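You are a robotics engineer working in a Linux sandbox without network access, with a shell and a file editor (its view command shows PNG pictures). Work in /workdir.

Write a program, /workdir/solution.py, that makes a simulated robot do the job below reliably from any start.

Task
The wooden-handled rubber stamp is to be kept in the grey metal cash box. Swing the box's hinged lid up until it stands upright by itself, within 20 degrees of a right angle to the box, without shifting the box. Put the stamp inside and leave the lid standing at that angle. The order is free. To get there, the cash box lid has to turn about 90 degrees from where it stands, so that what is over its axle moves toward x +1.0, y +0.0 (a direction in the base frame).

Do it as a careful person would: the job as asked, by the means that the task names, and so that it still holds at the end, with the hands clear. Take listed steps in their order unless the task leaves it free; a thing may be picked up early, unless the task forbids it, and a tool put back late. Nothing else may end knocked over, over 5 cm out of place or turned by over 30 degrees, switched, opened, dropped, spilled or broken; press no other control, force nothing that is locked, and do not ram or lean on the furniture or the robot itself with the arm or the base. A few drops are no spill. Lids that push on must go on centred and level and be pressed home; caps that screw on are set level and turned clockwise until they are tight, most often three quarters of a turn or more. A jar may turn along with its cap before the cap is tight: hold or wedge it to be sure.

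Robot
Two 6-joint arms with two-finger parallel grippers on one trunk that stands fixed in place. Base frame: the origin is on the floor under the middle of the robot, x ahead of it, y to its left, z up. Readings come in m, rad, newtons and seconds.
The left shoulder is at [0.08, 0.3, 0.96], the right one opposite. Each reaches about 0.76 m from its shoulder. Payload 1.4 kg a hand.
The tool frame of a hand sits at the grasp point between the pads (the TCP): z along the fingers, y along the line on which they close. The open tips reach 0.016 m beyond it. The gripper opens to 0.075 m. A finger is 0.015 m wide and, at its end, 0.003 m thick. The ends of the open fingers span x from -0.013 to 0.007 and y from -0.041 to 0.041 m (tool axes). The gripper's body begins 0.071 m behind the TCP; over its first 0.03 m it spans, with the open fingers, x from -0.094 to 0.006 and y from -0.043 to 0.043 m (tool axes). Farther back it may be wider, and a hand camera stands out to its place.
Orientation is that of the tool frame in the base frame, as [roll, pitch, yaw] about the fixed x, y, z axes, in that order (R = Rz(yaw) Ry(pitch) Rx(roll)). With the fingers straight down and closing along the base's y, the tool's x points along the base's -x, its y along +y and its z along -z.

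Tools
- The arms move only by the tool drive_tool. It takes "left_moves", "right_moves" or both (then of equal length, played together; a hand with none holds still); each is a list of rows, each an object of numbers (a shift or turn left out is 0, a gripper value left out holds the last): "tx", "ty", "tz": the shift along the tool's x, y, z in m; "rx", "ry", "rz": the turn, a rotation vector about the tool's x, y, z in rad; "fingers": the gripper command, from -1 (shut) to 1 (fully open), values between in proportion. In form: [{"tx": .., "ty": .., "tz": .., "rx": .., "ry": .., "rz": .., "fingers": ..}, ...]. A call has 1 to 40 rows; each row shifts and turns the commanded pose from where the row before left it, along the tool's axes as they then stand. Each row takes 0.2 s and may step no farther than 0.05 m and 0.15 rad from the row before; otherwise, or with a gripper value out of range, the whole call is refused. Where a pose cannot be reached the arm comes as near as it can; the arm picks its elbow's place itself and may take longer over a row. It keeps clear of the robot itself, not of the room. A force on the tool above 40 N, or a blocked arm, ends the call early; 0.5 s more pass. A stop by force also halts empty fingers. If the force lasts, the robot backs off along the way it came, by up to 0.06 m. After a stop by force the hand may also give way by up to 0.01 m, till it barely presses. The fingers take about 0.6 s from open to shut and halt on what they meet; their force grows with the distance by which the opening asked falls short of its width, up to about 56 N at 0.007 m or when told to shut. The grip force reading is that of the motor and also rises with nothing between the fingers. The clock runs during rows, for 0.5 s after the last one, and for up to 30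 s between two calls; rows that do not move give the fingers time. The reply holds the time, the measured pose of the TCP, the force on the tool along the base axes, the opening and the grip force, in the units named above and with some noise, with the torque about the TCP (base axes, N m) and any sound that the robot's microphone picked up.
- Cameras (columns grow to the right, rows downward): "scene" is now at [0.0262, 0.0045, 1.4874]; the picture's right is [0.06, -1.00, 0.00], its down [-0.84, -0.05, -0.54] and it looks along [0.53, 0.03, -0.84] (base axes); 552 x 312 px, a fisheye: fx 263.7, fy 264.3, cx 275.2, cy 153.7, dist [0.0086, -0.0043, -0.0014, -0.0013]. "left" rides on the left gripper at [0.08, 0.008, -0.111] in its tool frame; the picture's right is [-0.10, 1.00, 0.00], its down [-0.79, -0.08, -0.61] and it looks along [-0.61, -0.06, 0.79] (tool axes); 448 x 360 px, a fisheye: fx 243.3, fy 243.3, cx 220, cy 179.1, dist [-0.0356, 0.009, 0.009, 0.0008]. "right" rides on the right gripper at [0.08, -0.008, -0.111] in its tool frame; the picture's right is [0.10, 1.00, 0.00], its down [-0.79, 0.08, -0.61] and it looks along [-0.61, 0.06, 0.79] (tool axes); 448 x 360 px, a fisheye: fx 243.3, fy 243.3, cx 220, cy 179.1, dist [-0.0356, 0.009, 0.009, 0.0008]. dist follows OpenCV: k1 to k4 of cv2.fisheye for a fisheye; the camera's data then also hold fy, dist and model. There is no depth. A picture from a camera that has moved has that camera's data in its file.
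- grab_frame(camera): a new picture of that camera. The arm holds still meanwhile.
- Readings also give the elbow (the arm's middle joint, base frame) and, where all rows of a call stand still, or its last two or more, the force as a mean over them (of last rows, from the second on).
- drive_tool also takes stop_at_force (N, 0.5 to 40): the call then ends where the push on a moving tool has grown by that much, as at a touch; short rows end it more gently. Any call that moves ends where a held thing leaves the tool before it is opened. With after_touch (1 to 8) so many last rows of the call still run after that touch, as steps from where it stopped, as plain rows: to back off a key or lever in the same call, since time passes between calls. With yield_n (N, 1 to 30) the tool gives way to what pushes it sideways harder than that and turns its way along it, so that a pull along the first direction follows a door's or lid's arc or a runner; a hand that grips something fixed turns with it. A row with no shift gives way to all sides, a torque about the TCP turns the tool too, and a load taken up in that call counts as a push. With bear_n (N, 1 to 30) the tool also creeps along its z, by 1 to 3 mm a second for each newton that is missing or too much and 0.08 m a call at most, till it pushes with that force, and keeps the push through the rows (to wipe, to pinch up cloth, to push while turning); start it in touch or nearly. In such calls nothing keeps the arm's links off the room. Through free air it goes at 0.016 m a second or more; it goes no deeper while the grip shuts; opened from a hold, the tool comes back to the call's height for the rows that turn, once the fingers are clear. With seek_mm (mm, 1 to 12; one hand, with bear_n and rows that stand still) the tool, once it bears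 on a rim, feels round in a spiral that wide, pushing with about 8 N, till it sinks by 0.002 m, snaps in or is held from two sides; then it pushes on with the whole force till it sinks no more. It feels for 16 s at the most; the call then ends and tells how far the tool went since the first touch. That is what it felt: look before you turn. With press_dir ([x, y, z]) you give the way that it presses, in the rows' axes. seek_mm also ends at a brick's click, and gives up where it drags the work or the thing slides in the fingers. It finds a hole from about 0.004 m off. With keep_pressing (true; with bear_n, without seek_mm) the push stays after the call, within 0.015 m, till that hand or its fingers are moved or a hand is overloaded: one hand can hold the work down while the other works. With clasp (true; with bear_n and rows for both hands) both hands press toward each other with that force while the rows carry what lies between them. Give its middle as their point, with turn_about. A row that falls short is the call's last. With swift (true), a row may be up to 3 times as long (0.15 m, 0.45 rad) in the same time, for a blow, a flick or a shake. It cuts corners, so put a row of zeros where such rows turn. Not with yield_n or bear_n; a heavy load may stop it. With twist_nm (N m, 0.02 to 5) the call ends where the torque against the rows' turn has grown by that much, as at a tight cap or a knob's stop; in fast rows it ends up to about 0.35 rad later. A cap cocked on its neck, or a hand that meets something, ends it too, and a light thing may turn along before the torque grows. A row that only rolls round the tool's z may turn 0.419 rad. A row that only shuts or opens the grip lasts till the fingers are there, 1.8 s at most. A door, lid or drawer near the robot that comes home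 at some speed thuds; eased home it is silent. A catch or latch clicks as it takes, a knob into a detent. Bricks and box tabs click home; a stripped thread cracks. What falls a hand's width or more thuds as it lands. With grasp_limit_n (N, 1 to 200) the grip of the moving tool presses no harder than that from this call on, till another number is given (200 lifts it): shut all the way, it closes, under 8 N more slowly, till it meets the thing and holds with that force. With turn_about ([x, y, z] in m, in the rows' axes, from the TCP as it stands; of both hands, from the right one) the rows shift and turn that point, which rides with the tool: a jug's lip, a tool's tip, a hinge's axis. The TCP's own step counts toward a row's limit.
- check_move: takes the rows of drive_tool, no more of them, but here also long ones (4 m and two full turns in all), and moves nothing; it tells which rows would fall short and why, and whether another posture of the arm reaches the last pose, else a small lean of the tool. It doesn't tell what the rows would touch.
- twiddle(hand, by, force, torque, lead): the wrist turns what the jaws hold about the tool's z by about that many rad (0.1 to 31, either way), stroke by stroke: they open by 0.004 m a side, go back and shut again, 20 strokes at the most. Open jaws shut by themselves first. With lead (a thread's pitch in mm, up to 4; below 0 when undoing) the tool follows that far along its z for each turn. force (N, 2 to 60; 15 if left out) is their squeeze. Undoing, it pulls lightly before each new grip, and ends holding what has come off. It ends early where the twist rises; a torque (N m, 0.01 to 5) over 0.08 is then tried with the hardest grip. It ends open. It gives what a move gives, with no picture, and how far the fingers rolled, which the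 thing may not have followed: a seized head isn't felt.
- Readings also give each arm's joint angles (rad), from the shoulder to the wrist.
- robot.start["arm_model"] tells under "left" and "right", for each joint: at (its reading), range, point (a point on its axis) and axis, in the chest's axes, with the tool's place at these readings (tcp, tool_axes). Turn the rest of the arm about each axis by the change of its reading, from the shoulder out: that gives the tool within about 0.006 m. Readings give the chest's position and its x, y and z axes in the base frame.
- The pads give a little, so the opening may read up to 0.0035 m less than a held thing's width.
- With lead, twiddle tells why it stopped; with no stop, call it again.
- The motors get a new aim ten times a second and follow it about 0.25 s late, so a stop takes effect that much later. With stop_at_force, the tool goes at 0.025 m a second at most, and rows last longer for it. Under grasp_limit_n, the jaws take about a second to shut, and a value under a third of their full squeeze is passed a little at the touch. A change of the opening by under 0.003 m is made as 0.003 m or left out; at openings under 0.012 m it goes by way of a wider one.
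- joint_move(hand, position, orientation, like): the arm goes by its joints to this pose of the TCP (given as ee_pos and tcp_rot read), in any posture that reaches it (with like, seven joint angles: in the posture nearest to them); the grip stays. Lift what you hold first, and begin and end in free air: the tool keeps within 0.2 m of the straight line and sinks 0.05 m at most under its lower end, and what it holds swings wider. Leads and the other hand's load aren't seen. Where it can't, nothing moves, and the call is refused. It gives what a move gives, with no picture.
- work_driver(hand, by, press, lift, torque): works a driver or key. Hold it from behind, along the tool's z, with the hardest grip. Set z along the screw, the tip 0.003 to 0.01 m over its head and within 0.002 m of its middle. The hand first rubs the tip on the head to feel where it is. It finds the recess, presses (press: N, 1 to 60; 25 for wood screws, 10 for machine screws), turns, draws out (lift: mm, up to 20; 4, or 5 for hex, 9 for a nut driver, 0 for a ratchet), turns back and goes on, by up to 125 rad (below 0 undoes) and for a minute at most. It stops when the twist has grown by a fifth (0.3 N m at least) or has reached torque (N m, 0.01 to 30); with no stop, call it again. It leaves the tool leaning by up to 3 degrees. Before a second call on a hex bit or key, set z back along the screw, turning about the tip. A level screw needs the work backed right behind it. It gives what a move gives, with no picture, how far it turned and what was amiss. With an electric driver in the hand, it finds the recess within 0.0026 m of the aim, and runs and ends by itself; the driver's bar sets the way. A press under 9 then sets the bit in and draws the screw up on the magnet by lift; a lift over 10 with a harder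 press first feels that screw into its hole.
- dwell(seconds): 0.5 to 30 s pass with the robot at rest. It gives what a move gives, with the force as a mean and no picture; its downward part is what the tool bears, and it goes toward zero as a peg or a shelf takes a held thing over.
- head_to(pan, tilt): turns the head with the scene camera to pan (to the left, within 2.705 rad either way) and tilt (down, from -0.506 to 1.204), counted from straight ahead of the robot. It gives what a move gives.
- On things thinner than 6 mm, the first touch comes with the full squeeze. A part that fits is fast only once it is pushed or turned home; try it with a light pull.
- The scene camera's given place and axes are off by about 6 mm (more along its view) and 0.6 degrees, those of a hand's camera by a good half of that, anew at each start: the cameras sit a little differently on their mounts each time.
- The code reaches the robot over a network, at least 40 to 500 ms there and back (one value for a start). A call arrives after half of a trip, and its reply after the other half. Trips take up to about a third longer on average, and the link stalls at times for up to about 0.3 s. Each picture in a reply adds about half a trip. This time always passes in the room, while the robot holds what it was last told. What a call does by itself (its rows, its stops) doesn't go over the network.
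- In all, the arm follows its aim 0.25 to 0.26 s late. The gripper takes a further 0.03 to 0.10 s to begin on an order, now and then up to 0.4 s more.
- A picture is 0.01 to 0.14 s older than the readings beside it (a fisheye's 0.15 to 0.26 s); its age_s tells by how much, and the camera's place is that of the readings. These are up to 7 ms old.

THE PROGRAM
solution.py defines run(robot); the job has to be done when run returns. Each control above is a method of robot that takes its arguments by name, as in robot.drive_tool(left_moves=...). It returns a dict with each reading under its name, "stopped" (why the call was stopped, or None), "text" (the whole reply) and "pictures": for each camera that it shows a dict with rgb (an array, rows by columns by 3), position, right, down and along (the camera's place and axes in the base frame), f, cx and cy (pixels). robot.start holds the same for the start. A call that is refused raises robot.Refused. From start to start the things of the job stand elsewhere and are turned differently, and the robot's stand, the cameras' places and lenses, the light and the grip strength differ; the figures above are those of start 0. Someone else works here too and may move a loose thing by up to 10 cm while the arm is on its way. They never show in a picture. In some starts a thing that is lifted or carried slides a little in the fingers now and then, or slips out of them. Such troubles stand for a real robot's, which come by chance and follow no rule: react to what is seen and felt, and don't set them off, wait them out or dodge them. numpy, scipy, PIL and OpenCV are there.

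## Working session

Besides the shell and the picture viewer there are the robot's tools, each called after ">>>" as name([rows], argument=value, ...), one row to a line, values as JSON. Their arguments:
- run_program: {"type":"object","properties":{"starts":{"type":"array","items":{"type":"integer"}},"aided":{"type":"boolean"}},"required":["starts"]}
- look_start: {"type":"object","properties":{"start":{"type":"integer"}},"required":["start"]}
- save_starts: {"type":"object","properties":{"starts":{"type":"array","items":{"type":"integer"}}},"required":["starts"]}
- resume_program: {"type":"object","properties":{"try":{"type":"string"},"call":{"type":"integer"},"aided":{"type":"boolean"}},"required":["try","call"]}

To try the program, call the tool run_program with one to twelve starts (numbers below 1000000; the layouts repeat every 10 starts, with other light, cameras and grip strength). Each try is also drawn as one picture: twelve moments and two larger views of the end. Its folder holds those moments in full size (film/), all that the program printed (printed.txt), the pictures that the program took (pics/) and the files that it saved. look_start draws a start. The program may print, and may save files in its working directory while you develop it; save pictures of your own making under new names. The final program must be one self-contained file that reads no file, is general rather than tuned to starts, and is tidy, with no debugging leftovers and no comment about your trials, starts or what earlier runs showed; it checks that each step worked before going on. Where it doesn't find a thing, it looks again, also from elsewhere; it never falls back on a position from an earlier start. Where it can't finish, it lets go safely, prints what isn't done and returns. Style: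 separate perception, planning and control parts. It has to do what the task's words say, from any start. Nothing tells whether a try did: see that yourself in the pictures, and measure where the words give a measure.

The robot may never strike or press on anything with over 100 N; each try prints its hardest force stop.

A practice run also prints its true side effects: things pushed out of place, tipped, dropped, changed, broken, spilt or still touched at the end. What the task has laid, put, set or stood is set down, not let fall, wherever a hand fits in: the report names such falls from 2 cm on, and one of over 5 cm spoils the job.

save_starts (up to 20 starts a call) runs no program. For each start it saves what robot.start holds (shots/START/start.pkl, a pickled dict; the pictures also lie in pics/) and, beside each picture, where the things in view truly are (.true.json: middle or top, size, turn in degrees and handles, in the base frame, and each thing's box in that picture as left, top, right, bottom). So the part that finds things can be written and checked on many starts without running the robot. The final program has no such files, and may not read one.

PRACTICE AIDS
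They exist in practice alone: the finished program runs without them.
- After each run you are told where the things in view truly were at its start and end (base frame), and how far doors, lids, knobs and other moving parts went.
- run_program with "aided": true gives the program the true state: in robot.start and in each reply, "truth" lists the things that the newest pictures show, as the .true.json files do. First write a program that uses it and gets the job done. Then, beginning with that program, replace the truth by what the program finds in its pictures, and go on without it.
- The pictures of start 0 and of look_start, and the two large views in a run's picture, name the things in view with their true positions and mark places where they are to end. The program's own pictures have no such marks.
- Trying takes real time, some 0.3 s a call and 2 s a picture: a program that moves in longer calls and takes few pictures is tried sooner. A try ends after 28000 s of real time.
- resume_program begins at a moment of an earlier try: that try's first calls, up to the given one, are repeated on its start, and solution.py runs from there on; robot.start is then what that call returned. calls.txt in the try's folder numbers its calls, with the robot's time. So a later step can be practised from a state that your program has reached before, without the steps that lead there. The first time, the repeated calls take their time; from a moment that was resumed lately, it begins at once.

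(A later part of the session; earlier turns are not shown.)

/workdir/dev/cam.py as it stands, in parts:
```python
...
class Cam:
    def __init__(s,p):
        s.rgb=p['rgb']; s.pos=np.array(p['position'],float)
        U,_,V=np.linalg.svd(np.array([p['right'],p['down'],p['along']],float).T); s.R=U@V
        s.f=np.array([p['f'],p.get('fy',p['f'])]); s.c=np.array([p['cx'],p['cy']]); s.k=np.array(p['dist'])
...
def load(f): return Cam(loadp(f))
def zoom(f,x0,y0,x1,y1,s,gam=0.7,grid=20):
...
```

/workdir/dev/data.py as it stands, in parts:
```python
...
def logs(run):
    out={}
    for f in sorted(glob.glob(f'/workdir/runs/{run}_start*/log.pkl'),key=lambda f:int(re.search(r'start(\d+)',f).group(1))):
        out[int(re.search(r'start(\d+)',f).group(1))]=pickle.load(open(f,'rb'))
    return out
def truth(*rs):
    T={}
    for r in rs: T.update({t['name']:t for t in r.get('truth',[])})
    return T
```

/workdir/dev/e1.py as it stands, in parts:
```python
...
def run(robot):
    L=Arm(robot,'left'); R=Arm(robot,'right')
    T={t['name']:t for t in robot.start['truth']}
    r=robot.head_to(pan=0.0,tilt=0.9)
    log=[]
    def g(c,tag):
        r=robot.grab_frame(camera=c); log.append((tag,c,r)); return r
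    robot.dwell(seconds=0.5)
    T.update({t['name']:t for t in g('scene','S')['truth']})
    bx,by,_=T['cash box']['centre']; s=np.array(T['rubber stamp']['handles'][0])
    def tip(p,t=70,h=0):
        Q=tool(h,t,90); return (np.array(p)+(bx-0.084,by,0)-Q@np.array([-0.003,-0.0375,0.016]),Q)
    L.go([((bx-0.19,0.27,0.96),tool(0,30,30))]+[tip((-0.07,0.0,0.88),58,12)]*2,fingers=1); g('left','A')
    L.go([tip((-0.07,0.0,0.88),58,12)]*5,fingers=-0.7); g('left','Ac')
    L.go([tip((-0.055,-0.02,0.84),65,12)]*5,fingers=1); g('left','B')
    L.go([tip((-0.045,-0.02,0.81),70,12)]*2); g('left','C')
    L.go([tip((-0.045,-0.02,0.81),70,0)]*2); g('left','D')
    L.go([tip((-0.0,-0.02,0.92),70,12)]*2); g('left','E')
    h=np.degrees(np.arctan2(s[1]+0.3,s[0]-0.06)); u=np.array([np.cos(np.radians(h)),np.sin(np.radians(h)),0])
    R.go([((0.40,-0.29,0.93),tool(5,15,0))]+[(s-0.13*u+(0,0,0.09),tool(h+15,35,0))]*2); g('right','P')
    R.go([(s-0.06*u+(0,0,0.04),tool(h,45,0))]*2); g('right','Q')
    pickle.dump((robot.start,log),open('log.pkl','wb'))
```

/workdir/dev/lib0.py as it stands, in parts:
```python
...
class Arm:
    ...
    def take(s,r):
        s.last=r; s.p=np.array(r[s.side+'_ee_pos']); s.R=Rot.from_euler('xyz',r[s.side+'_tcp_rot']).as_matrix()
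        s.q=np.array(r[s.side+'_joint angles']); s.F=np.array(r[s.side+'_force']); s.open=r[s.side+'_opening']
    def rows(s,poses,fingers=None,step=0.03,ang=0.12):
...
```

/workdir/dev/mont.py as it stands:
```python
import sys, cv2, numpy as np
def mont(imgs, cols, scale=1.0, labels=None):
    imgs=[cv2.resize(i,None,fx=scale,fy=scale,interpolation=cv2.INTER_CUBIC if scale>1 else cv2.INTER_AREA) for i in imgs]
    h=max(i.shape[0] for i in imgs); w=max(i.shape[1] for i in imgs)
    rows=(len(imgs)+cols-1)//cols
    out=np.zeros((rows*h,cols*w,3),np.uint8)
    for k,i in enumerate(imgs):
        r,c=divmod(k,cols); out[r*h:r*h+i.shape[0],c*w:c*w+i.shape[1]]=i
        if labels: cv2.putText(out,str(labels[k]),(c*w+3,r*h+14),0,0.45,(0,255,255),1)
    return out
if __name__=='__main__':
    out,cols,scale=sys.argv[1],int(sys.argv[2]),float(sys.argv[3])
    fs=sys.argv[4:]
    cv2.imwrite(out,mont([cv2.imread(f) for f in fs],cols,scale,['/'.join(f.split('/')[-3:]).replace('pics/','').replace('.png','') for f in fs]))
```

View /workdir/view/a.png

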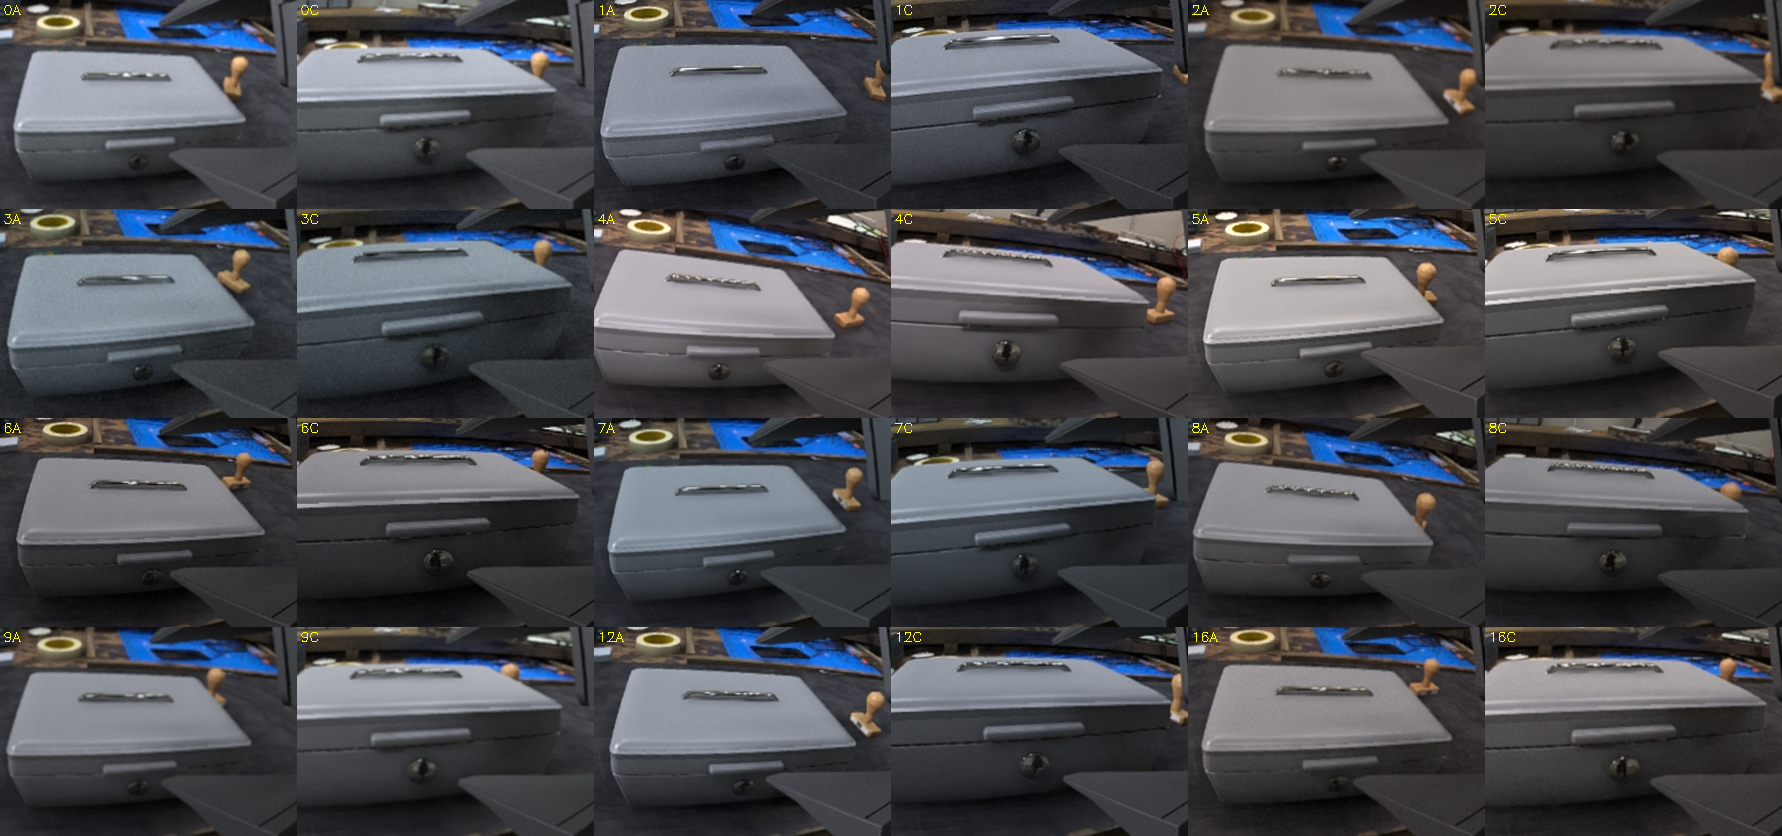

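```bash
cd /workdir; mkdir -p src; cat > src/a_geometry.py <<'E'
import itertools

import cv2
import numpy as np
from scipy import ndimage
from scipy.optimize import least_squares
from scipy.spatial.transform import Rotation

# =============================================================================
# Geometry
# =============================================================================

X, Y, Z = np.eye(3)


def unit(v):
    v = np.asarray(v, float)
    return v / (np.linalg.norm(v, axis=-1, keepdims=True) + 1e-12)


def turn(vector):
    """Rotation matrix (or matrices) of a rotation vector."""
    return Rotation.from_rotvec(vector).as_matrix()


def turn_vector(matrix):
    return Rotation.from_matrix(matrix).as_rotvec()


class Pose:
    """A rigid transform: position p and rotation R."""

    def __init__(self, p=(0, 0, 0), R=np.eye(3)):
        self.p = np.array(p, float)
        self.R = np.array(R, float)

    def __matmul__(self, other):
        return Pose(self(other.p), self.R @ other.R)

    def __call__(self, points):
        return np.asarray(points, float) @ self.R.T + self.p

    @property
    def inv(self):
        return Pose(-self.p @ self.R, self.R.T)

    @property
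    def yaw(self):
        return np.arctan2(self.R[1, 0], self.R[0, 0])

    def shifted(self, by):
        return Pose(self.p + by, self.R)

    def nudged(self, step, about):
        """Turned by step[3:] about a point, then shifted by step[:3]."""
        R = turn(step[3:])
        return Pose(R @ (self.p - about) + about + step[:3], R @ self.R)

    def toward(self, other, share):
        swing = turn_vector(other.R @ self.R.T)
        return Pose(self.p + share * (other.p - self.p), turn(share * swing) @ self.R)

    def gap(self, other):
        """Distance and angle to another pose."""
        return (np.linalg.norm(other.p - self.p),
                np.linalg.norm(turn_vector(other.R @ self.R.T)))


E
cat > src/c_fit.py <<'E'
# =============================================================================
# Perception: pictures, and fitting edge models to them
# =============================================================================

class View:
    """One fisheye picture with its lens and its reported pose."""

    def __init__(self, picture):
        self.rgb = np.asarray(picture["rgb"], np.float32)
        self.grey = self.rgb.mean(axis=2)
        axes = np.array([picture[k] for k in ("right", "down", "along")], float).T
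        self.pose = Pose(picture["position"], Rotation.from_matrix(axes).as_matrix())
        self.focal = np.array([picture["f"], picture.get("fy", picture["f"])])
        self.centre = np.array([picture["cx"], picture["cy"]])
        self.lens = np.r_[np.asarray(picture["dist"])[::-1], 1.0]
        self.usable = np.zeros(self.grey.shape, bool)
        self.usable[4:-4, 4:-4] = True

    def pixels(self, points):
        """Pixels of points given in the camera's frame."""
        radius = np.hypot(points[..., 0], points[..., 1]) + 1e-12
        angle = np.arctan2(radius, points[..., 2])
        scale = angle * np.polyval(self.lens, angle ** 2) / radius
        return points[..., :2] * scale[..., None] * self.focal + self.centre

    def rays(self, pixels):
        """Unit rays, in the camera's frame, through pixels."""
        flat = (np.asarray(pixels, float) - self.centre) / self.focal
        radius = np.linalg.norm(flat, axis=-1, keepdims=True) + 1e-12
        angle = radius
        for _ in range(8):
            angle = radius / np.polyval(self.lens, angle ** 2)
        return np.concatenate([flat * np.sin(angle) / radius, np.cos(angle)], axis=-1)

    def hide(self, points, margin=4):
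        """Rules out the part of the picture behind a convex body (camera frame)."""
        shares = np.linspace(0, 1, 5)[:, None, None, None]
        dense = (shares * points[:, None] + (1 - shares) * points).reshape(-1, 3)
        hull = cv2.convexHull(self.pixels(dense).round().astype(np.int32))
        mask = np.zeros(self.grey.shape, np.uint8)
        cv2.fillConvexPoly(mask, hull, 1)
        cv2.polylines(mask, [hull], True, 1, 2 * margin + 1)
        self.usable &= mask == 0


def nearest(image, pixels):
    column = np.clip(np.rint(pixels[..., 0]).astype(int), 0, image.shape[1] - 1)
    row = np.clip(np.rint(pixels[..., 1]).astype(int), 0, image.shape[0] - 1)
    return image[row, column]


def sample(image, pixels):
    return ndimage.map_coordinates(image, [pixels[..., 1], pixels[..., 0]], order=1, mode="nearest")


DARK_OUTSIDE, ANY_STEP, DARK_LINE, BRIGHT_LINE = range(4)

EDGE = np.dtype([("point", float, 3), ("rival", float, 3), ("along", float, 3), ("out", float, 3),
                 ("facing", float, 3), ("radius", float), ("kind", int), ("name", "U12")])


def edge(name, a, b, count, out, kind=DARK_OUTSIDE, radius=0.0, facing=(0, 0, 0), rival=(0, 0, 0)):
    """Samples of a straight model edge from a to b.

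    `out` points to its outer side and `radius` rounds it. It is seen only from where `facing`
    points. A parallel edge, offset by `rival`, takes over where that one forms the outline.
    """
    samples = np.zeros(count, EDGE)
    samples["point"] = np.linspace(a, b, count)
    samples["along"] = unit(np.subtract(b, a))
    for field, value in dict(rival=rival, out=out, facing=facing, radius=radius, kind=kind,
                             name=name).items():
        samples[field] = value
    return samples


def moved(edges, pose):
    edges = edges.copy()
    edges["point"] = pose(edges["point"])
    for field in ("rival", "along", "out", "facing"):
        edges[field] = edges[field] @ pose.R.T
    return edges


def seen_from(edges, eye):
    """The edges that face an eye, each put where its outline appears from there."""
    edges = edges[np.sum((eye - edges["point"]) * edges["facing"], axis=1) >= 0].copy()
    out = unit(np.cross(edges["along"], edges["point"] - eye))
    out *= np.sign(np.sum(out * edges["out"], axis=1, keepdims=True))
    overtaken = np.sum(edges["rival"] * out, axis=1, keepdims=True) > 0
    edges["point"] += overtaken * edges["rival"] + edges["radius"][:, None] * out
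    edges["out"] = out
    return edges


def project_edges(view, edges, R, p):
    """Pixels and outward normals of edges, for one pose or a stack of poses."""
    def pixels(points):
        return view.pixels(points @ np.swapaxes(R, -1, -2) + p[..., None, :])
    at = pixels(edges["point"])
    along = unit(pixels(edges["point"] + 1e-4 * edges["along"]) - at)
    normal = np.stack([-along[..., 1], along[..., 0]], axis=-1)
    out = pixels(edges["point"] + 1e-4 * edges["out"]) - at
    return at, normal * np.sign(np.sum(normal * out, axis=-1, keepdims=True))


class Guess:
    """A model's pose in the camera's frame, with the ways in which it may be off.

    Each column of `spread` is a shift and a turn (about `pivot`) of one standard deviation.
    """

    def __init__(self, pose, spread, pivot):
        self.pose, self.spread, self.pivot = pose, np.asarray(spread), np.asarray(pivot, float)
        self.size = self.spread.shape[1]

    def at(self, state):
        return self.pose.nudged(self.spread @ state, self.pivot)

    def stack(self, states):
        steps = states @ self.spread.T
        R = turn(steps[:, 3:])
        return R @ self.pose.R, R @ (self.pose.p - self.pivot) + self.pivot + steps[:, :3]


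def spread(shift, angle, axes=np.eye(3)):
    """Independent errors along and about the given axes."""
    sizes = np.r_[np.ones(3) * shift, np.ones(3) * angle]
    return (np.kron(np.eye(2), axes) * sizes)[:, sizes > 0]


def edge_response(kind, inner, middle, outer):
    """How much three brightness values across an edge look like its kind."""
    return np.select(
        [kind == DARK_OUTSIDE, kind == ANY_STEP, kind == DARK_LINE],
        [inner - outer, np.abs(inner - outer), inner + outer - 2 * middle],
        2 * middle - inner - outer)


def search_edges(view, edges, guess, blurs=(8, 8, 6, 6, 4, 4, 3, 3, 2, 2, 1.5, 1.5), draws=900):
    """Coarse to fine random search for the state at which the edges match the picture."""
    random = np.random.default_rng(0)
    mean, cover = np.zeros(guess.size), 1.5 * np.eye(guess.size)
    for blur in blurs:
        shade = np.log(cv2.GaussianBlur(view.grey, (0, 0), 0.6 * blur) + 15)
        shown = seen_from(edges, guess.at(mean).inv.p)
        if blur > 3:
            shown = shown[shown["kind"] <= ANY_STEP]
        states = random.multivariate_normal(mean, cover, draws)
        at, normal = project_edges(view, shown, *guess.stack(states))
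        response = edge_response(shown["kind"],
                                 *(nearest(shade, at + k * blur * normal) for k in (-1, 0, 1)))
        match = np.where(nearest(view.usable, at), np.tanh(response / 0.5), 0.25)
        score = match.mean(axis=1) - 0.002 * np.sum(states ** 2, axis=1)
        best = states[np.argsort(score)[-draws // 25:]]
        mean, cover = best.mean(axis=0), 1.5 * np.cov(best.T) + 0.03 * cover
    return mean


def trace_edges(view, edges, at, normal, reach):
    """Offset in pixels from each expected edge to the one in the picture, and its contrast."""
    step, half = 0.25, 6
    count = int(reach / step) + half
    across = np.arange(-count, count + 1) * step
    along = np.stack([normal[:, 1], -normal[:, 0]], axis=-1)
    grid = (at[:, None, None] + across[None, :, None, None] * normal[:, None, None]
            + np.arange(-2, 3)[None, None, :, None] * along[:, None, None])
    profile = ndimage.gaussian_filter1d(sample(view.grey, grid).mean(axis=2), 2, axis=1)
    response = edge_response(edges["kind"][:, None], profile[:, :-2 * half],
                             profile[:, half:-half], profile[:, 2 * half:])
    across = across[half:-half]
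    peaks = (response >= np.roll(response, 1, 1)) & (response >= np.roll(response, -1, 1))
    peaks[:, [0, -1]] = False
    response = response * peaks / (profile.mean(axis=1, keepdims=True) + 15)
    best = np.argmax(response * np.exp(-0.5 * (across / reach) ** 2), axis=1)
    return across[best], response[np.arange(len(at)), best]


class Fit:
    """Refines a guess until the model's edges lie on those of the picture."""

    def __init__(self, view, edges, guess, state=None, reaches=(4, 3, 2, 2)):
        self.state = np.zeros(guess.size) if state is None else state
        for reach in reaches:
            pose = guess.at(self.state)
            shown = seen_from(edges, pose.inv.p)
            at, normal = project_edges(view, shown, pose.R, pose.p)
            keep = nearest(view.usable, at)
            shown, at, normal = shown[keep], at[keep], normal[keep]
            offset, contrast = trace_edges(view, shown, at, normal, reach)
            found = at + offset[:, None] * normal
            trust = np.clip((contrast - 0.03) / 0.12, 0, 1)

            def misses(state):
                return np.sum((view.pixels(guess.at(state)(shown["point"])) - found) * normal, 1)

            for tolerance in (reach, reach / 2, reach / 4):
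                weight = np.sqrt(trust / (1 + (misses(self.state) / tolerance) ** 2))
                self.state = least_squares(lambda s: np.r_[weight * misses(s), s], self.state,
                                           method="lm").x
        self.pose = guess.at(self.state)
        self.names = shown["name"]
        self.hits = (np.abs(misses(self.state)) < 1.0) & (trust > 0.3)
        self.debug = shown, found, normal, trust, misses(self.state)  #DEV

    def support(self, *names):
        """Share of the visible edges (of these names) that the picture bears out."""
        hits = self.hits[np.isin(self.names, names)] if names else self.hits
        return hits.sum() / max(len(hits), 6)


E
cat > dev/ba_box.py <<'E'
import sys; sys.path.insert(0,'dev')
from mont import *; from data import *
exec(open('src/a_geometry.py').read()); exec(open('src/c_fit.py').read())
np.set_printoptions(precision=4,suppress=True,linewidth=170)
M0=dict(a=0.083,b=0.124,z=0.078,r=0.0015,ins=0.008,up=0.005,seam=0.0535,wall=0.084,lipw=0.035,lipx=0.087,lipz=0.062,lipt=0.064,lipfx=0.091,lipfz=0.059)
def model(m):
    g=type('o',(),m); E=[]
    for s,n in((-1,'front'),(1,'back')):
        E.append(edge(n,(s*g.a,-.11,g.z),(s*g.a,.11,g.z),24,s*X,radius=g.r,rival=(-s*g.ins,0,g.up)))
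    for s,n in((-1,'right'),(1,'left')):
        E.append(edge(n,(-.073,s*g.b,g.z),(.07,s*g.b,g.z),18,s*Y,radius=g.r,rival=(0,-s*g.ins,g.up)))
        E.append(edge('seam',(-g.wall,s*.045,g.seam),(-g.wall,s*.115,g.seam),12,-Z,DARK_LINE,facing=-X))
        E.append(edge('sseam',(-.07,s*.125,g.seam),(.07,s*.125,g.seam),12,-Z,DARK_LINE,facing=s*Y-0.3*Z))
        E.append(edge('lipend',(-g.lipx-.0005,s*g.lipw,g.lipz-.0005),(-g.lipx+.0005,s*g.lipw,g.lipz+.0005),4,s*Y,facing=-X))
    E.append(edge('liptop',(-g.wall,-.028,g.lipt),(-g.wall,.028,g.lipt),10,Z,facing=-X))
    E.append(edge('lipbot',(-g.lipfx,-.028,g.lipfz),(-g.lipfx,.028,g.lipfz),10,-Z,facing=-X))
    return np.concatenate(E)
def toolpose(r,side): return Pose(r[side+'_ee_pos'],Rotation.from_euler('xyz',r[side+'_tcp_rot']).as_matrix())
def hide_hand(v,r,side):
    T=v.pose.inv@toolpose(r,side); h=r[side+'_opening']/2
    for s in(-1,1):
        v.hide(T([(0.003,s*h,0.014),(-0.006,s*h,0.014),(0.004,s*h,-0.07),(-0.07,s*h,-0.07),(0.004,s*(h+.026),-0.055),(-0.05,s*(h+.026),-0.07)]),8)
    v.hide(T(list(itertools.product((-.09,.004),(-.05,.05),(-.07,-.13)))),8)
def draw(v,fit,s=2):
    im=cv2.resize((255*(v.rgb[:,:,::-1]/255)**.7).astype(np.uint8),None,fx=s,fy=s,interpolation=2)
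    sh=fit.debug[0]
    for p,h in zip(v.pixels(fit.pose(sh['point'])),fit.hits): cv2.circle(im,tuple(int(round(q)) for q in((p+.5)*s-.5)),1,(0,255,0) if h else (0,0,255),-1)
    return im
if __name__=='__main__':
    import time,pickle
    D=logs('007'); out=[]; ims=[]
    for s,(st,log) in D.items():
        T=truth(st,log[0][2]); box=Pose((*T['cash box']['centre'][:2],0.76))
        for tag,c,r in log:
            if tag in 'Q': continue
            v=View(r['pictures'][c]); E=model(M0)
            if c!='scene':
                hide_hand(v,r,c); g=Guess(v.pose.inv@box,spread(0.012,0.06),v.pose.inv(toolpose(r,c).p))
            else: g=Guess(v.pose.inv@box,spread(0.007,0.01),np.zeros(3)); E=E[np.isin(E['name'],['front','back','left','right'])]
            t=time.time(); f=Fit(v,E,g,search_edges(v,E,g))
            out.append((s,tag,c,v,g,f.state,E['name'],box,r))
            if c!='scene':
                tp=toolpose(r,c); tt=box@f.pose.inv@v.pose.inv@tp
                if s<3: print(s,tag,'%.2f'%f.support(),(1e3*(tt.p-tp.p)).round(1),np.degrees(turn_vector(tt.R@tp.R.T)).round(1),'%.2f'%(time.time()-t))
            if s==1 and tag!='Ac' and c=='left': ims.append(np.rot90(draw(v,f),1)[250:750,:560].copy())
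    cv2.imwrite('view/a.png',mont(ims,3))
    pickle.dump(out,open('dev/fits.pkl','wb'))
E
python3 dev/ba_box.py
```

```text
Traceback (most recent call last):
  File "/workdir/dev/ba_box.py", line 38, in <module>
    hide_hand(v,r,c); g=Guess(v.pose.inv@box,spread(0.012,0.06),v.pose.inv(toolpose(r,c).p))
    ~~~~~~~~~^^^^^^^
  File "/workdir/dev/ba_box.py", line 20, in hide_hand
    T=v.pose.inv@toolpose(r,side); h=r[side+'_opening']/2
                 ~~~~~~~~^^^^^^^^
  File "/workdir/dev/ba_box.py", line 18, in toolpose
    def toolpose(r,side): return Pose(r[side+'_ee_pos'],Rotation.from_euler('xyz',r[side+'_tcp_rot']).as_matrix())
                                      ~^^^^^^^^^^^^^^^^
KeyError: 'left_ee_pos'
```

View /workdir/view/a.png

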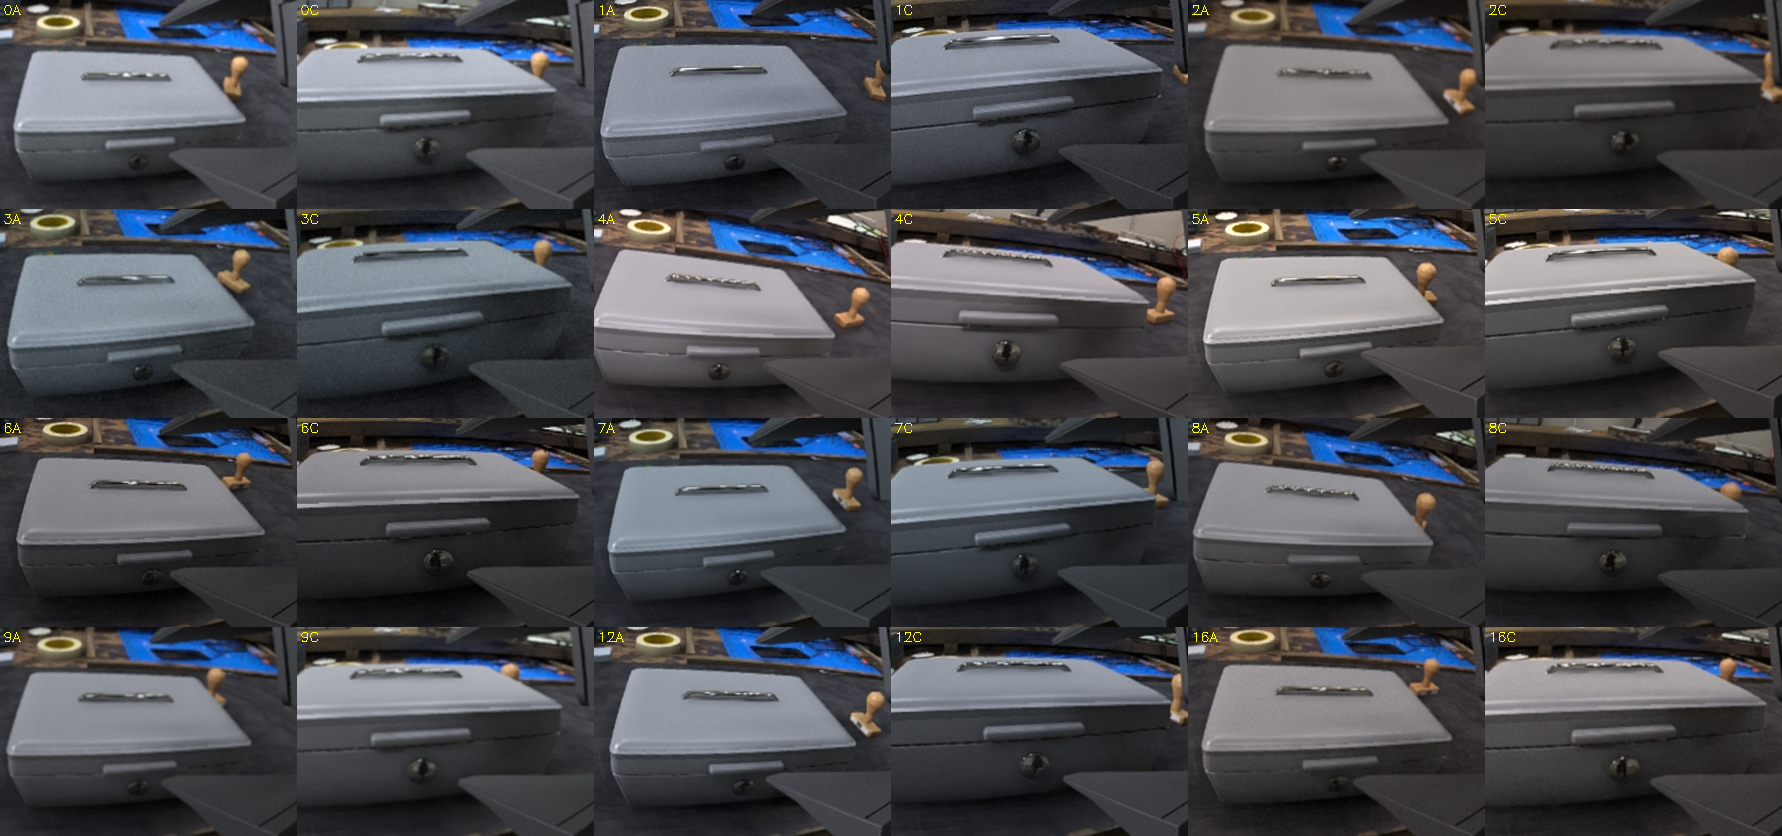

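```bash
cd /workdir; python3 - <<'E'
import sys,pickle; sys.path.insert(0,'dev')
from ba_box import *
D=logs('007'); r=D[0][1][1][2]; print(r.keys(), r['text'])
for side in('left','right'):
    M=[]
    for i in range(20):
        d=pickle.load(open(f'shots/{i}/start.pkl','rb')); m=toolpose(d,side).inv@View(d['pictures'][side]).pose; M.append(np.r_[m.p,turn_vector(m.R)])
    print(np.mean(M,0),np.std(M,0))
E
python3 - <<'E'
s=open('/workdir/dev/ba_box.py').read()
s=s.replace("            v=View(r['pictures'][c]); E=model(M0)\n","""            v=View(r['pictures'][c]); E=model(M0)
            if c!='scene':
                tp=v.pose@(toolpose(st,c).inv@View(st['pictures'][c]).pose).inv
                r[c+'_ee_pos']=tp.p; r[c+'_tcp_rot']=Rotation.from_matrix(tp.R).as_euler('xyz'); r[c+'_opening']=0.0112 if tag=='Ac' else 0.075
""")
open('/workdir/dev/ba_box.py','w').write(s)
E
python3 dev/ba_box.py
```

```text
dict_keys(['stopped', 'text', 'taken', 'truth', 'pictures']) taken
[ 0.0807  0.0077 -0.1115 -0.4964 -0.5473  1.6021] [0.0009 0.001  0.0003 0.0011 0.0011 0.0008]
[ 0.0804 -0.0079 -0.1106 -0.5336 -0.4839  1.4157] [0.0007 0.0006 0.0007 0.0012 0.0012 0.0011]
0 A 0.92 [-18.1   0.8  14.8] [ 0.8 -2.3 -0.3] 0.37
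0 Ac 0.89 [-17.7   1.   13.9] [ 0.8 -2.5 -0.3] 0.36
0 B 0.89 [-19.3   0.3  12.9] [ 0.8 -2.3  0. ] 0.36
0 C 0.81 [-14.1  -4.4  14.1] [2.2 0.8 3. ] 0.38
0 D 0.83 [-22.4   2.1  13.6] [ 0.8 -1.6 -0.2] 0.37
0 E 0.77 [-20.9  -2.5  12.7] [ 1.1 -2.1 -0.1] 0.35
0 P 0.70 [ -6.6 -12.9   9. ] [-0.2 -2.1 -0.6] 0.39
1 A 0.93 [-5.3  4.  -0. ] [ 3.5  0.9 -2.3] 0.36
1 Ac 0.88 [-5.4  4.6  0.1] [ 3.3  0.9 -2.5] 0.38
1 B 0.95 [-2.6  3.4 -1.9] [ 3.9  0.7 -2. ] 0.35
1 C 0.86 [-0.3  4.  -2.7] [ 3.6  0.8 -2.8] 0.35
1 D 0.88 [-0.6  2.1 -4.5] [ 3.6  0.2 -3.8] 0.36
1 E 0.90 [-3.9 -0.6 -1.4] [ 4.1  0.8 -2.1] 0.35
1 P 0.74 [-14.2 -10.9  12. ] [ 0.8 -4.9  1.1] 0.37
2 A 0.91 [-3.6 10.7  4.8] [ 1.3 -0.3  0.9] 0.36
2 Ac 0.86 [-3.7 11.6  3.8] [ 1.3 -0.5  0.7] 0.35
2 B 0.82 [-2.4  9.4  2.6] [ 1.4 -0.6  0.9] 0.35
2 C 0.82 [-4.5 13.   3.2] [ 0.9  0.1 -0.1] 0.36
2 D 0.89 [-1.9  8.1 -0.9] [0.8 0.4 0. ] 0.36
2 E 0.76 [-4.1  6.4  1.6] [ 1.3 -0.1  0.5] 0.36
2 P 0.79 [-3.3 -6.6  6.9] [ 1.2 -1.4 -4.2] 0.38
```

View /workdir/view/a.png

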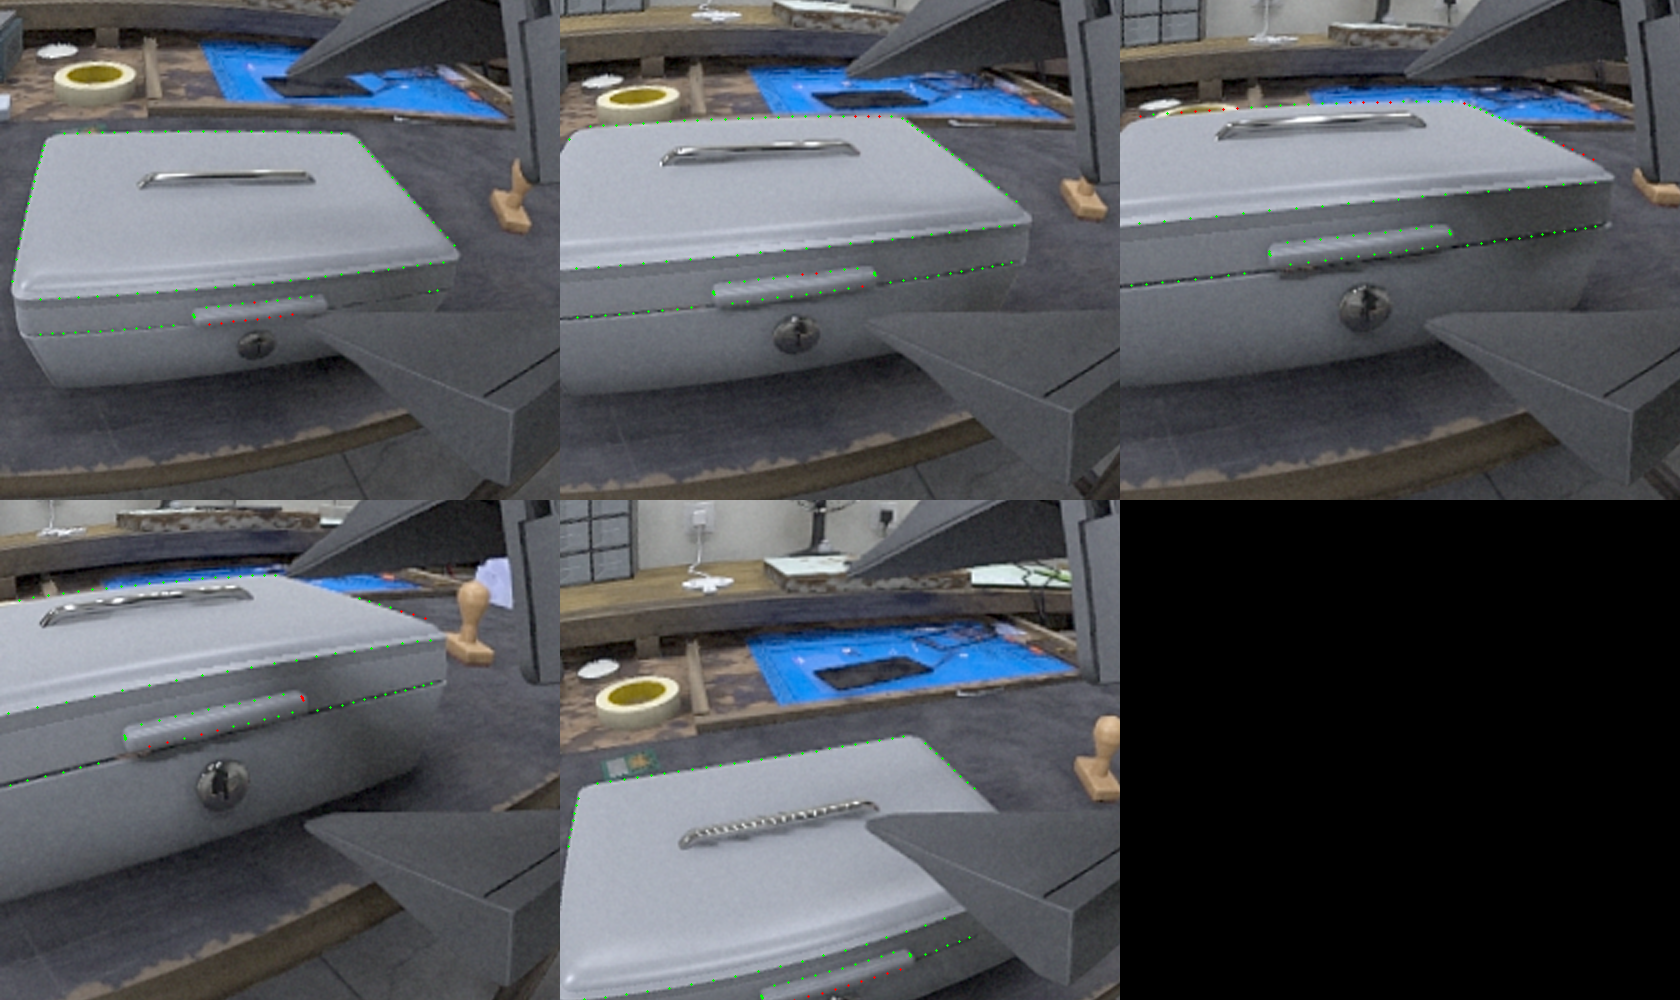

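```bash
cd /workdir; cat > dev/ba.py <<'E'
from ba_box import *
def bundle(views,model,M,free,iters=6,prior=0.004,reaches=(3,2),verbose=True):
    """views: list of dict(v,g,state,[sel],[arg])"""
    M=dict(M); M00=dict(M)
    for it in range(iters):
        H=np.eye(len(free))/prior**2; b=np.array([M00[k]-M[k] for k in free])/prior**2; sup=[]; allr={}
        for w in views:
            mk=lambda m: model(m,*w.get('arg',()))
            E=mk(M); nm=E['name'].copy(); E['name']=np.arange(len(E)).astype(str)
            sel=np.isin(nm,w['sel']) if 'sel' in w else np.ones(len(E),bool)
            f=Fit(w['v'],E[sel],w['g'],w['state'],reaches); w['state']=f.state; w['fit']=f
            sh,found,normal,trust,miss=f.debug; idx=sh['name'].astype(int); sup.append(f.support())
            if f.support()<0.4: continue
            def res(m,s):
                e=mk(m)[idx]; e['facing']=0; P=w['g'].at(s)
                return np.sum((w['v'].pixels(P(seen_from(e,P.inv.p)['point']))-found)*normal,1)
            r0=res(M,f.state); W=np.sqrt(trust/(1+(r0/0.7)**2))
            Jm=np.array([(res({**M,k:M[k]+1e-5},f.state)-r0)/1e-5 for k in free]).T*W[:,None]
            Js=np.array([(res(M,f.state+1e-4*d)-r0)/1e-4 for d in np.eye(len(f.state))]).T*W[:,None]
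            r=r0*W; A=np.linalg.inv(Js.T@Js+np.eye(len(f.state)))
            H+=Jm.T@Jm-Jm.T@Js@A@Js.T@Jm; b+=-Jm.T@r+Jm.T@Js@A@(Js.T@r+f.state)
            for n,x,t in zip(nm[idx],r0,trust): allr.setdefault(n,[]).append(x if t>0.3 else np.nan)
        d=np.linalg.solve(H,b)
        for k,x in zip(free,d): M[k]+=x
    if verbose:
        print('support',np.mean(sup).round(3),np.min(sup).round(3))
        print({k:(round(float(M[k])*1e3,1),round(float(s)*1e3,2)) for k,s in zip(free,np.sqrt(np.diag(np.linalg.inv(H))))})
        print({str(n):(len(x),'%.2f'%np.mean(np.abs(x)<1),'%.2f'%np.nanmedian(x),'%.2f'%np.nanmedian(np.abs(x))) for n,x in allr.items()})
    return M
if __name__=='__main__':
    import pickle
    F=pickle.load(open('dev/fits.pkl','rb'))
    views=[dict(v=v,g=g,state=st,sel=nm,s=s,tag=tag,c=c,box=box,r=r) for s,tag,c,v,g,st,nm,box,r in F]
    M=bundle(views,model,M0,[k for k in M0 if k not in('seam',)],8)
    for s in sorted({w['s'] for w in views}):
        o=''
        for w in views:
            if w['s']==s and w['c']=='left' and w['tag']!='Ac':
                tp=toolpose(w['r'],'left'); tt=w['box']@w['fit'].pose.inv@w['v'].pose.inv@tp
                o+=' | %s %5.1f %5.1f %5.1f (%4.1f %4.1f %4.1f)'%(w['tag'],*(1e3*(tt.p-tp.p)),*np.degrees(turn_vector(tt.R@tp.R.T)))
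        print('%2d'%s,o)
    print(np.array([np.r_[1e3*((w['v'].pose@w['fit'].pose).p-w['box'].p)] for w in views if w['c']=='scene']).round(0).T)
E
python3 dev/ba.py
```

```text
support 0.915 0.653
{'a': (84.3, 0.4), 'b': (125.9, 0.41), 'z': (74.5, 0.32), 'r': (-1.4, 0.32), 'ins': (9.9, 0.67), 'up': (7.3, 0.51), 'wall': (84.7, 0.24), 'lipw': (34.5, 0.11), 'lipx': (87.1, 2.84), 'lipz': (62.1, 2.84), 'lipt': (63.9, 0.07), 'lipfx': (85.7, 0.29), 'lipfz': (55.1, 0.15)}
{'front': (2011, '0.99', '0.01', '0.07'), 'back': (2084, '0.92', '-0.01', '0.18'), 'right': (1266, '0.94', '-0.00', '0.22'), 'left': (1027, '0.99', '-0.00', '0.04'), 'seam': (1534, '0.78', '0.00', '0.24'), 'lipend': (637, '1.00', '0.01', '0.22'), 'liptop': (808, '0.99', '-0.02', '0.22'), 'lipbot': (801, '0.66', '0.17', '0.55'), 'sseam': (129, '0.88', '0.24', '0.33')}
 0  | A -13.0  -1.4  11.5 ( 1.1 -1.6 -0.0) | B -13.7  -0.9   9.9 ( 1.0 -1.6  0.2) | C  -9.8  -4.8  12.4 ( 2.2  1.7  2.8) | D -15.3   0.4  10.5 ( 0.9 -1.0 -0.0) | E -16.1  -3.5   9.3 ( 1.2 -1.1  0.0)
 1  | A  -0.2   2.4  -4.1 ( 3.7  1.6 -2.1) | B   2.0   2.2  -4.9 ( 4.1  1.4 -1.8) | C   3.6   2.7  -4.5 ( 3.8  1.7 -2.4) | D   2.6   0.3  -5.9 ( 4.0  1.3 -2.8) | E   0.6  -1.5  -4.9 ( 4.2  1.8 -1.9)
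 2  | A   1.5   8.8   0.8 ( 1.6  0.3  1.2) | B   2.5   8.4  -0.3 ( 1.5  0.2  1.0) | C   2.8   8.5  -0.4 ( 1.2  0.6  0.6) | D   4.0   6.2  -4.1 ( 0.9  0.9  0.3) | E   0.4   5.2  -2.2 ( 1.4  0.8  0.6)
 3  | A   6.0   1.1  -1.2 ( 3.7  1.6 -1.7) | B   7.4   0.3  -2.5 ( 4.1  1.2 -1.2) | C   9.1   1.2  -2.1 ( 3.9  1.5 -1.7) | D   8.1  -2.1  -3.4 ( 3.9  1.2 -2.0) | E   6.6  -2.3  -2.6 ( 4.1  1.8 -1.5)
 4  | A  -3.8  -5.9  -1.3 (-4.0 -2.2  1.1) | B   7.9   3.4   2.1 (-8.2  4.8 -5.0) | C  -3.7  -4.0   0.7 (-4.4 -1.5  0.3) | D  -5.4  -6.4   1.8 (-4.2 -1.2  0.0) | E  -4.3  -5.7   0.7 (-4.0 -2.0  0.3)
 5  | A  -3.8   0.2  -1.2 ( 4.5 -0.1 -0.5) | B  -1.8   0.2  -2.9 ( 4.6 -0.2 -0.1) | C   1.4   3.4  -2.1 ( 3.2  1.8 -2.7) | D  -1.3   0.2  -3.8 ( 4.2 -0.1 -1.1) | E  -4.4  -2.5  -2.7 ( 4.6  0.3 -0.1)
 6  | A   6.6   6.5  -5.9 ( 1.9  0.5  1.1) | B   9.3   6.1  -6.7 ( 1.8  0.3  0.9) | C  10.1   5.6  -6.6 ( 1.7  0.7  0.5) | D   9.7   3.1  -9.8 ( 1.7  1.1  0.3) | E   6.6   2.1  -8.0 ( 1.7  0.9  0.5)
 7  | A  -5.6  -0.1   5.5 ( 3.6 -0.3 -1.2) | B  -4.6   0.5   3.5 ( 3.7 -0.6 -1.0) | C   0.1  -2.4   5.2 ( 5.1  3.0  1.5) | D  -5.6   0.2   3.4 ( 3.6 -0.6 -1.7) | E  -7.1  -2.9   3.6 ( 3.9 -0.1 -1.1)
 8  | A  -7.4  -1.5   2.9 (-2.9 -2.7  1.5) | B  -6.0   0.2   2.7 (-3.2 -2.6  1.1) | C  -6.7   2.1   4.4 (-3.5 -2.1  0.6) | D  -7.7   1.1   6.0 (-3.4 -1.8  0.3) | E  -9.4  -1.8   4.2 (-3.1 -2.5  0.5)
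 9  | A  -0.5  -8.2  -0.3 ( 2.0 -0.8  0.7) | B  -0.1  -7.8  -1.3 ( 2.0 -0.7  0.8) | C   0.2  -7.5  -1.7 ( 1.5 -0.2  0.3) | D  -1.3  -8.0  -4.0 ( 1.6  0.2  0.3) | E  -2.5 -10.5  -3.1 ( 1.8 -0.3  0.5)
12  | A   3.0   7.7  -3.3 ( 2.0  0.6  1.0) | B   4.9   6.6  -4.6 ( 1.9  0.5  0.9) | C   5.8   6.1  -5.1 ( 1.7  1.0  0.6) | D   7.4   4.7  -8.5 ( 1.4  1.2 -0.1) | E   2.7   3.8  -6.1 ( 1.8  1.1  0.6)
16  | A   5.1   1.4  -7.7 ( 2.1  0.2  1.3) | B   8.0   1.1  -8.8 ( 2.0  0.1  1.1) | C   9.2   1.3  -8.2 ( 1.8  0.6  0.8) | D   7.5  -1.3 -11.8 ( 1.8  0.8  0.5) | E   5.7  -2.6 -10.7 ( 1.9  0.5  0.8)
[[ 3. -0. 12.  4.  2.  7. 11.  7.  8. 12. -2.  3.]
 [-7.  2.  3. 11. -6. -3.  4.  2.  3. -5.  1.  0.]
 [ 5.  8.  8.  4. -2.  1.  3.  5. -0.  2. -1. -2.]]
```

```bash
cd /workdir; python3 - <<'E'
import sys,glob; sys.path.insert(0,'dev')
from mont import *; from cam import *
fs=sorted(glob.glob('runs/007_start1/pics/*left.png'))
cv2.imwrite('view/a.png',mont([zoom(fs[4],70,135,380,360,3,0.6),zoom(fs[2],110,135,340,360,3,0.6)],2)[:,:1620])
E
```

```text
(no output)
```

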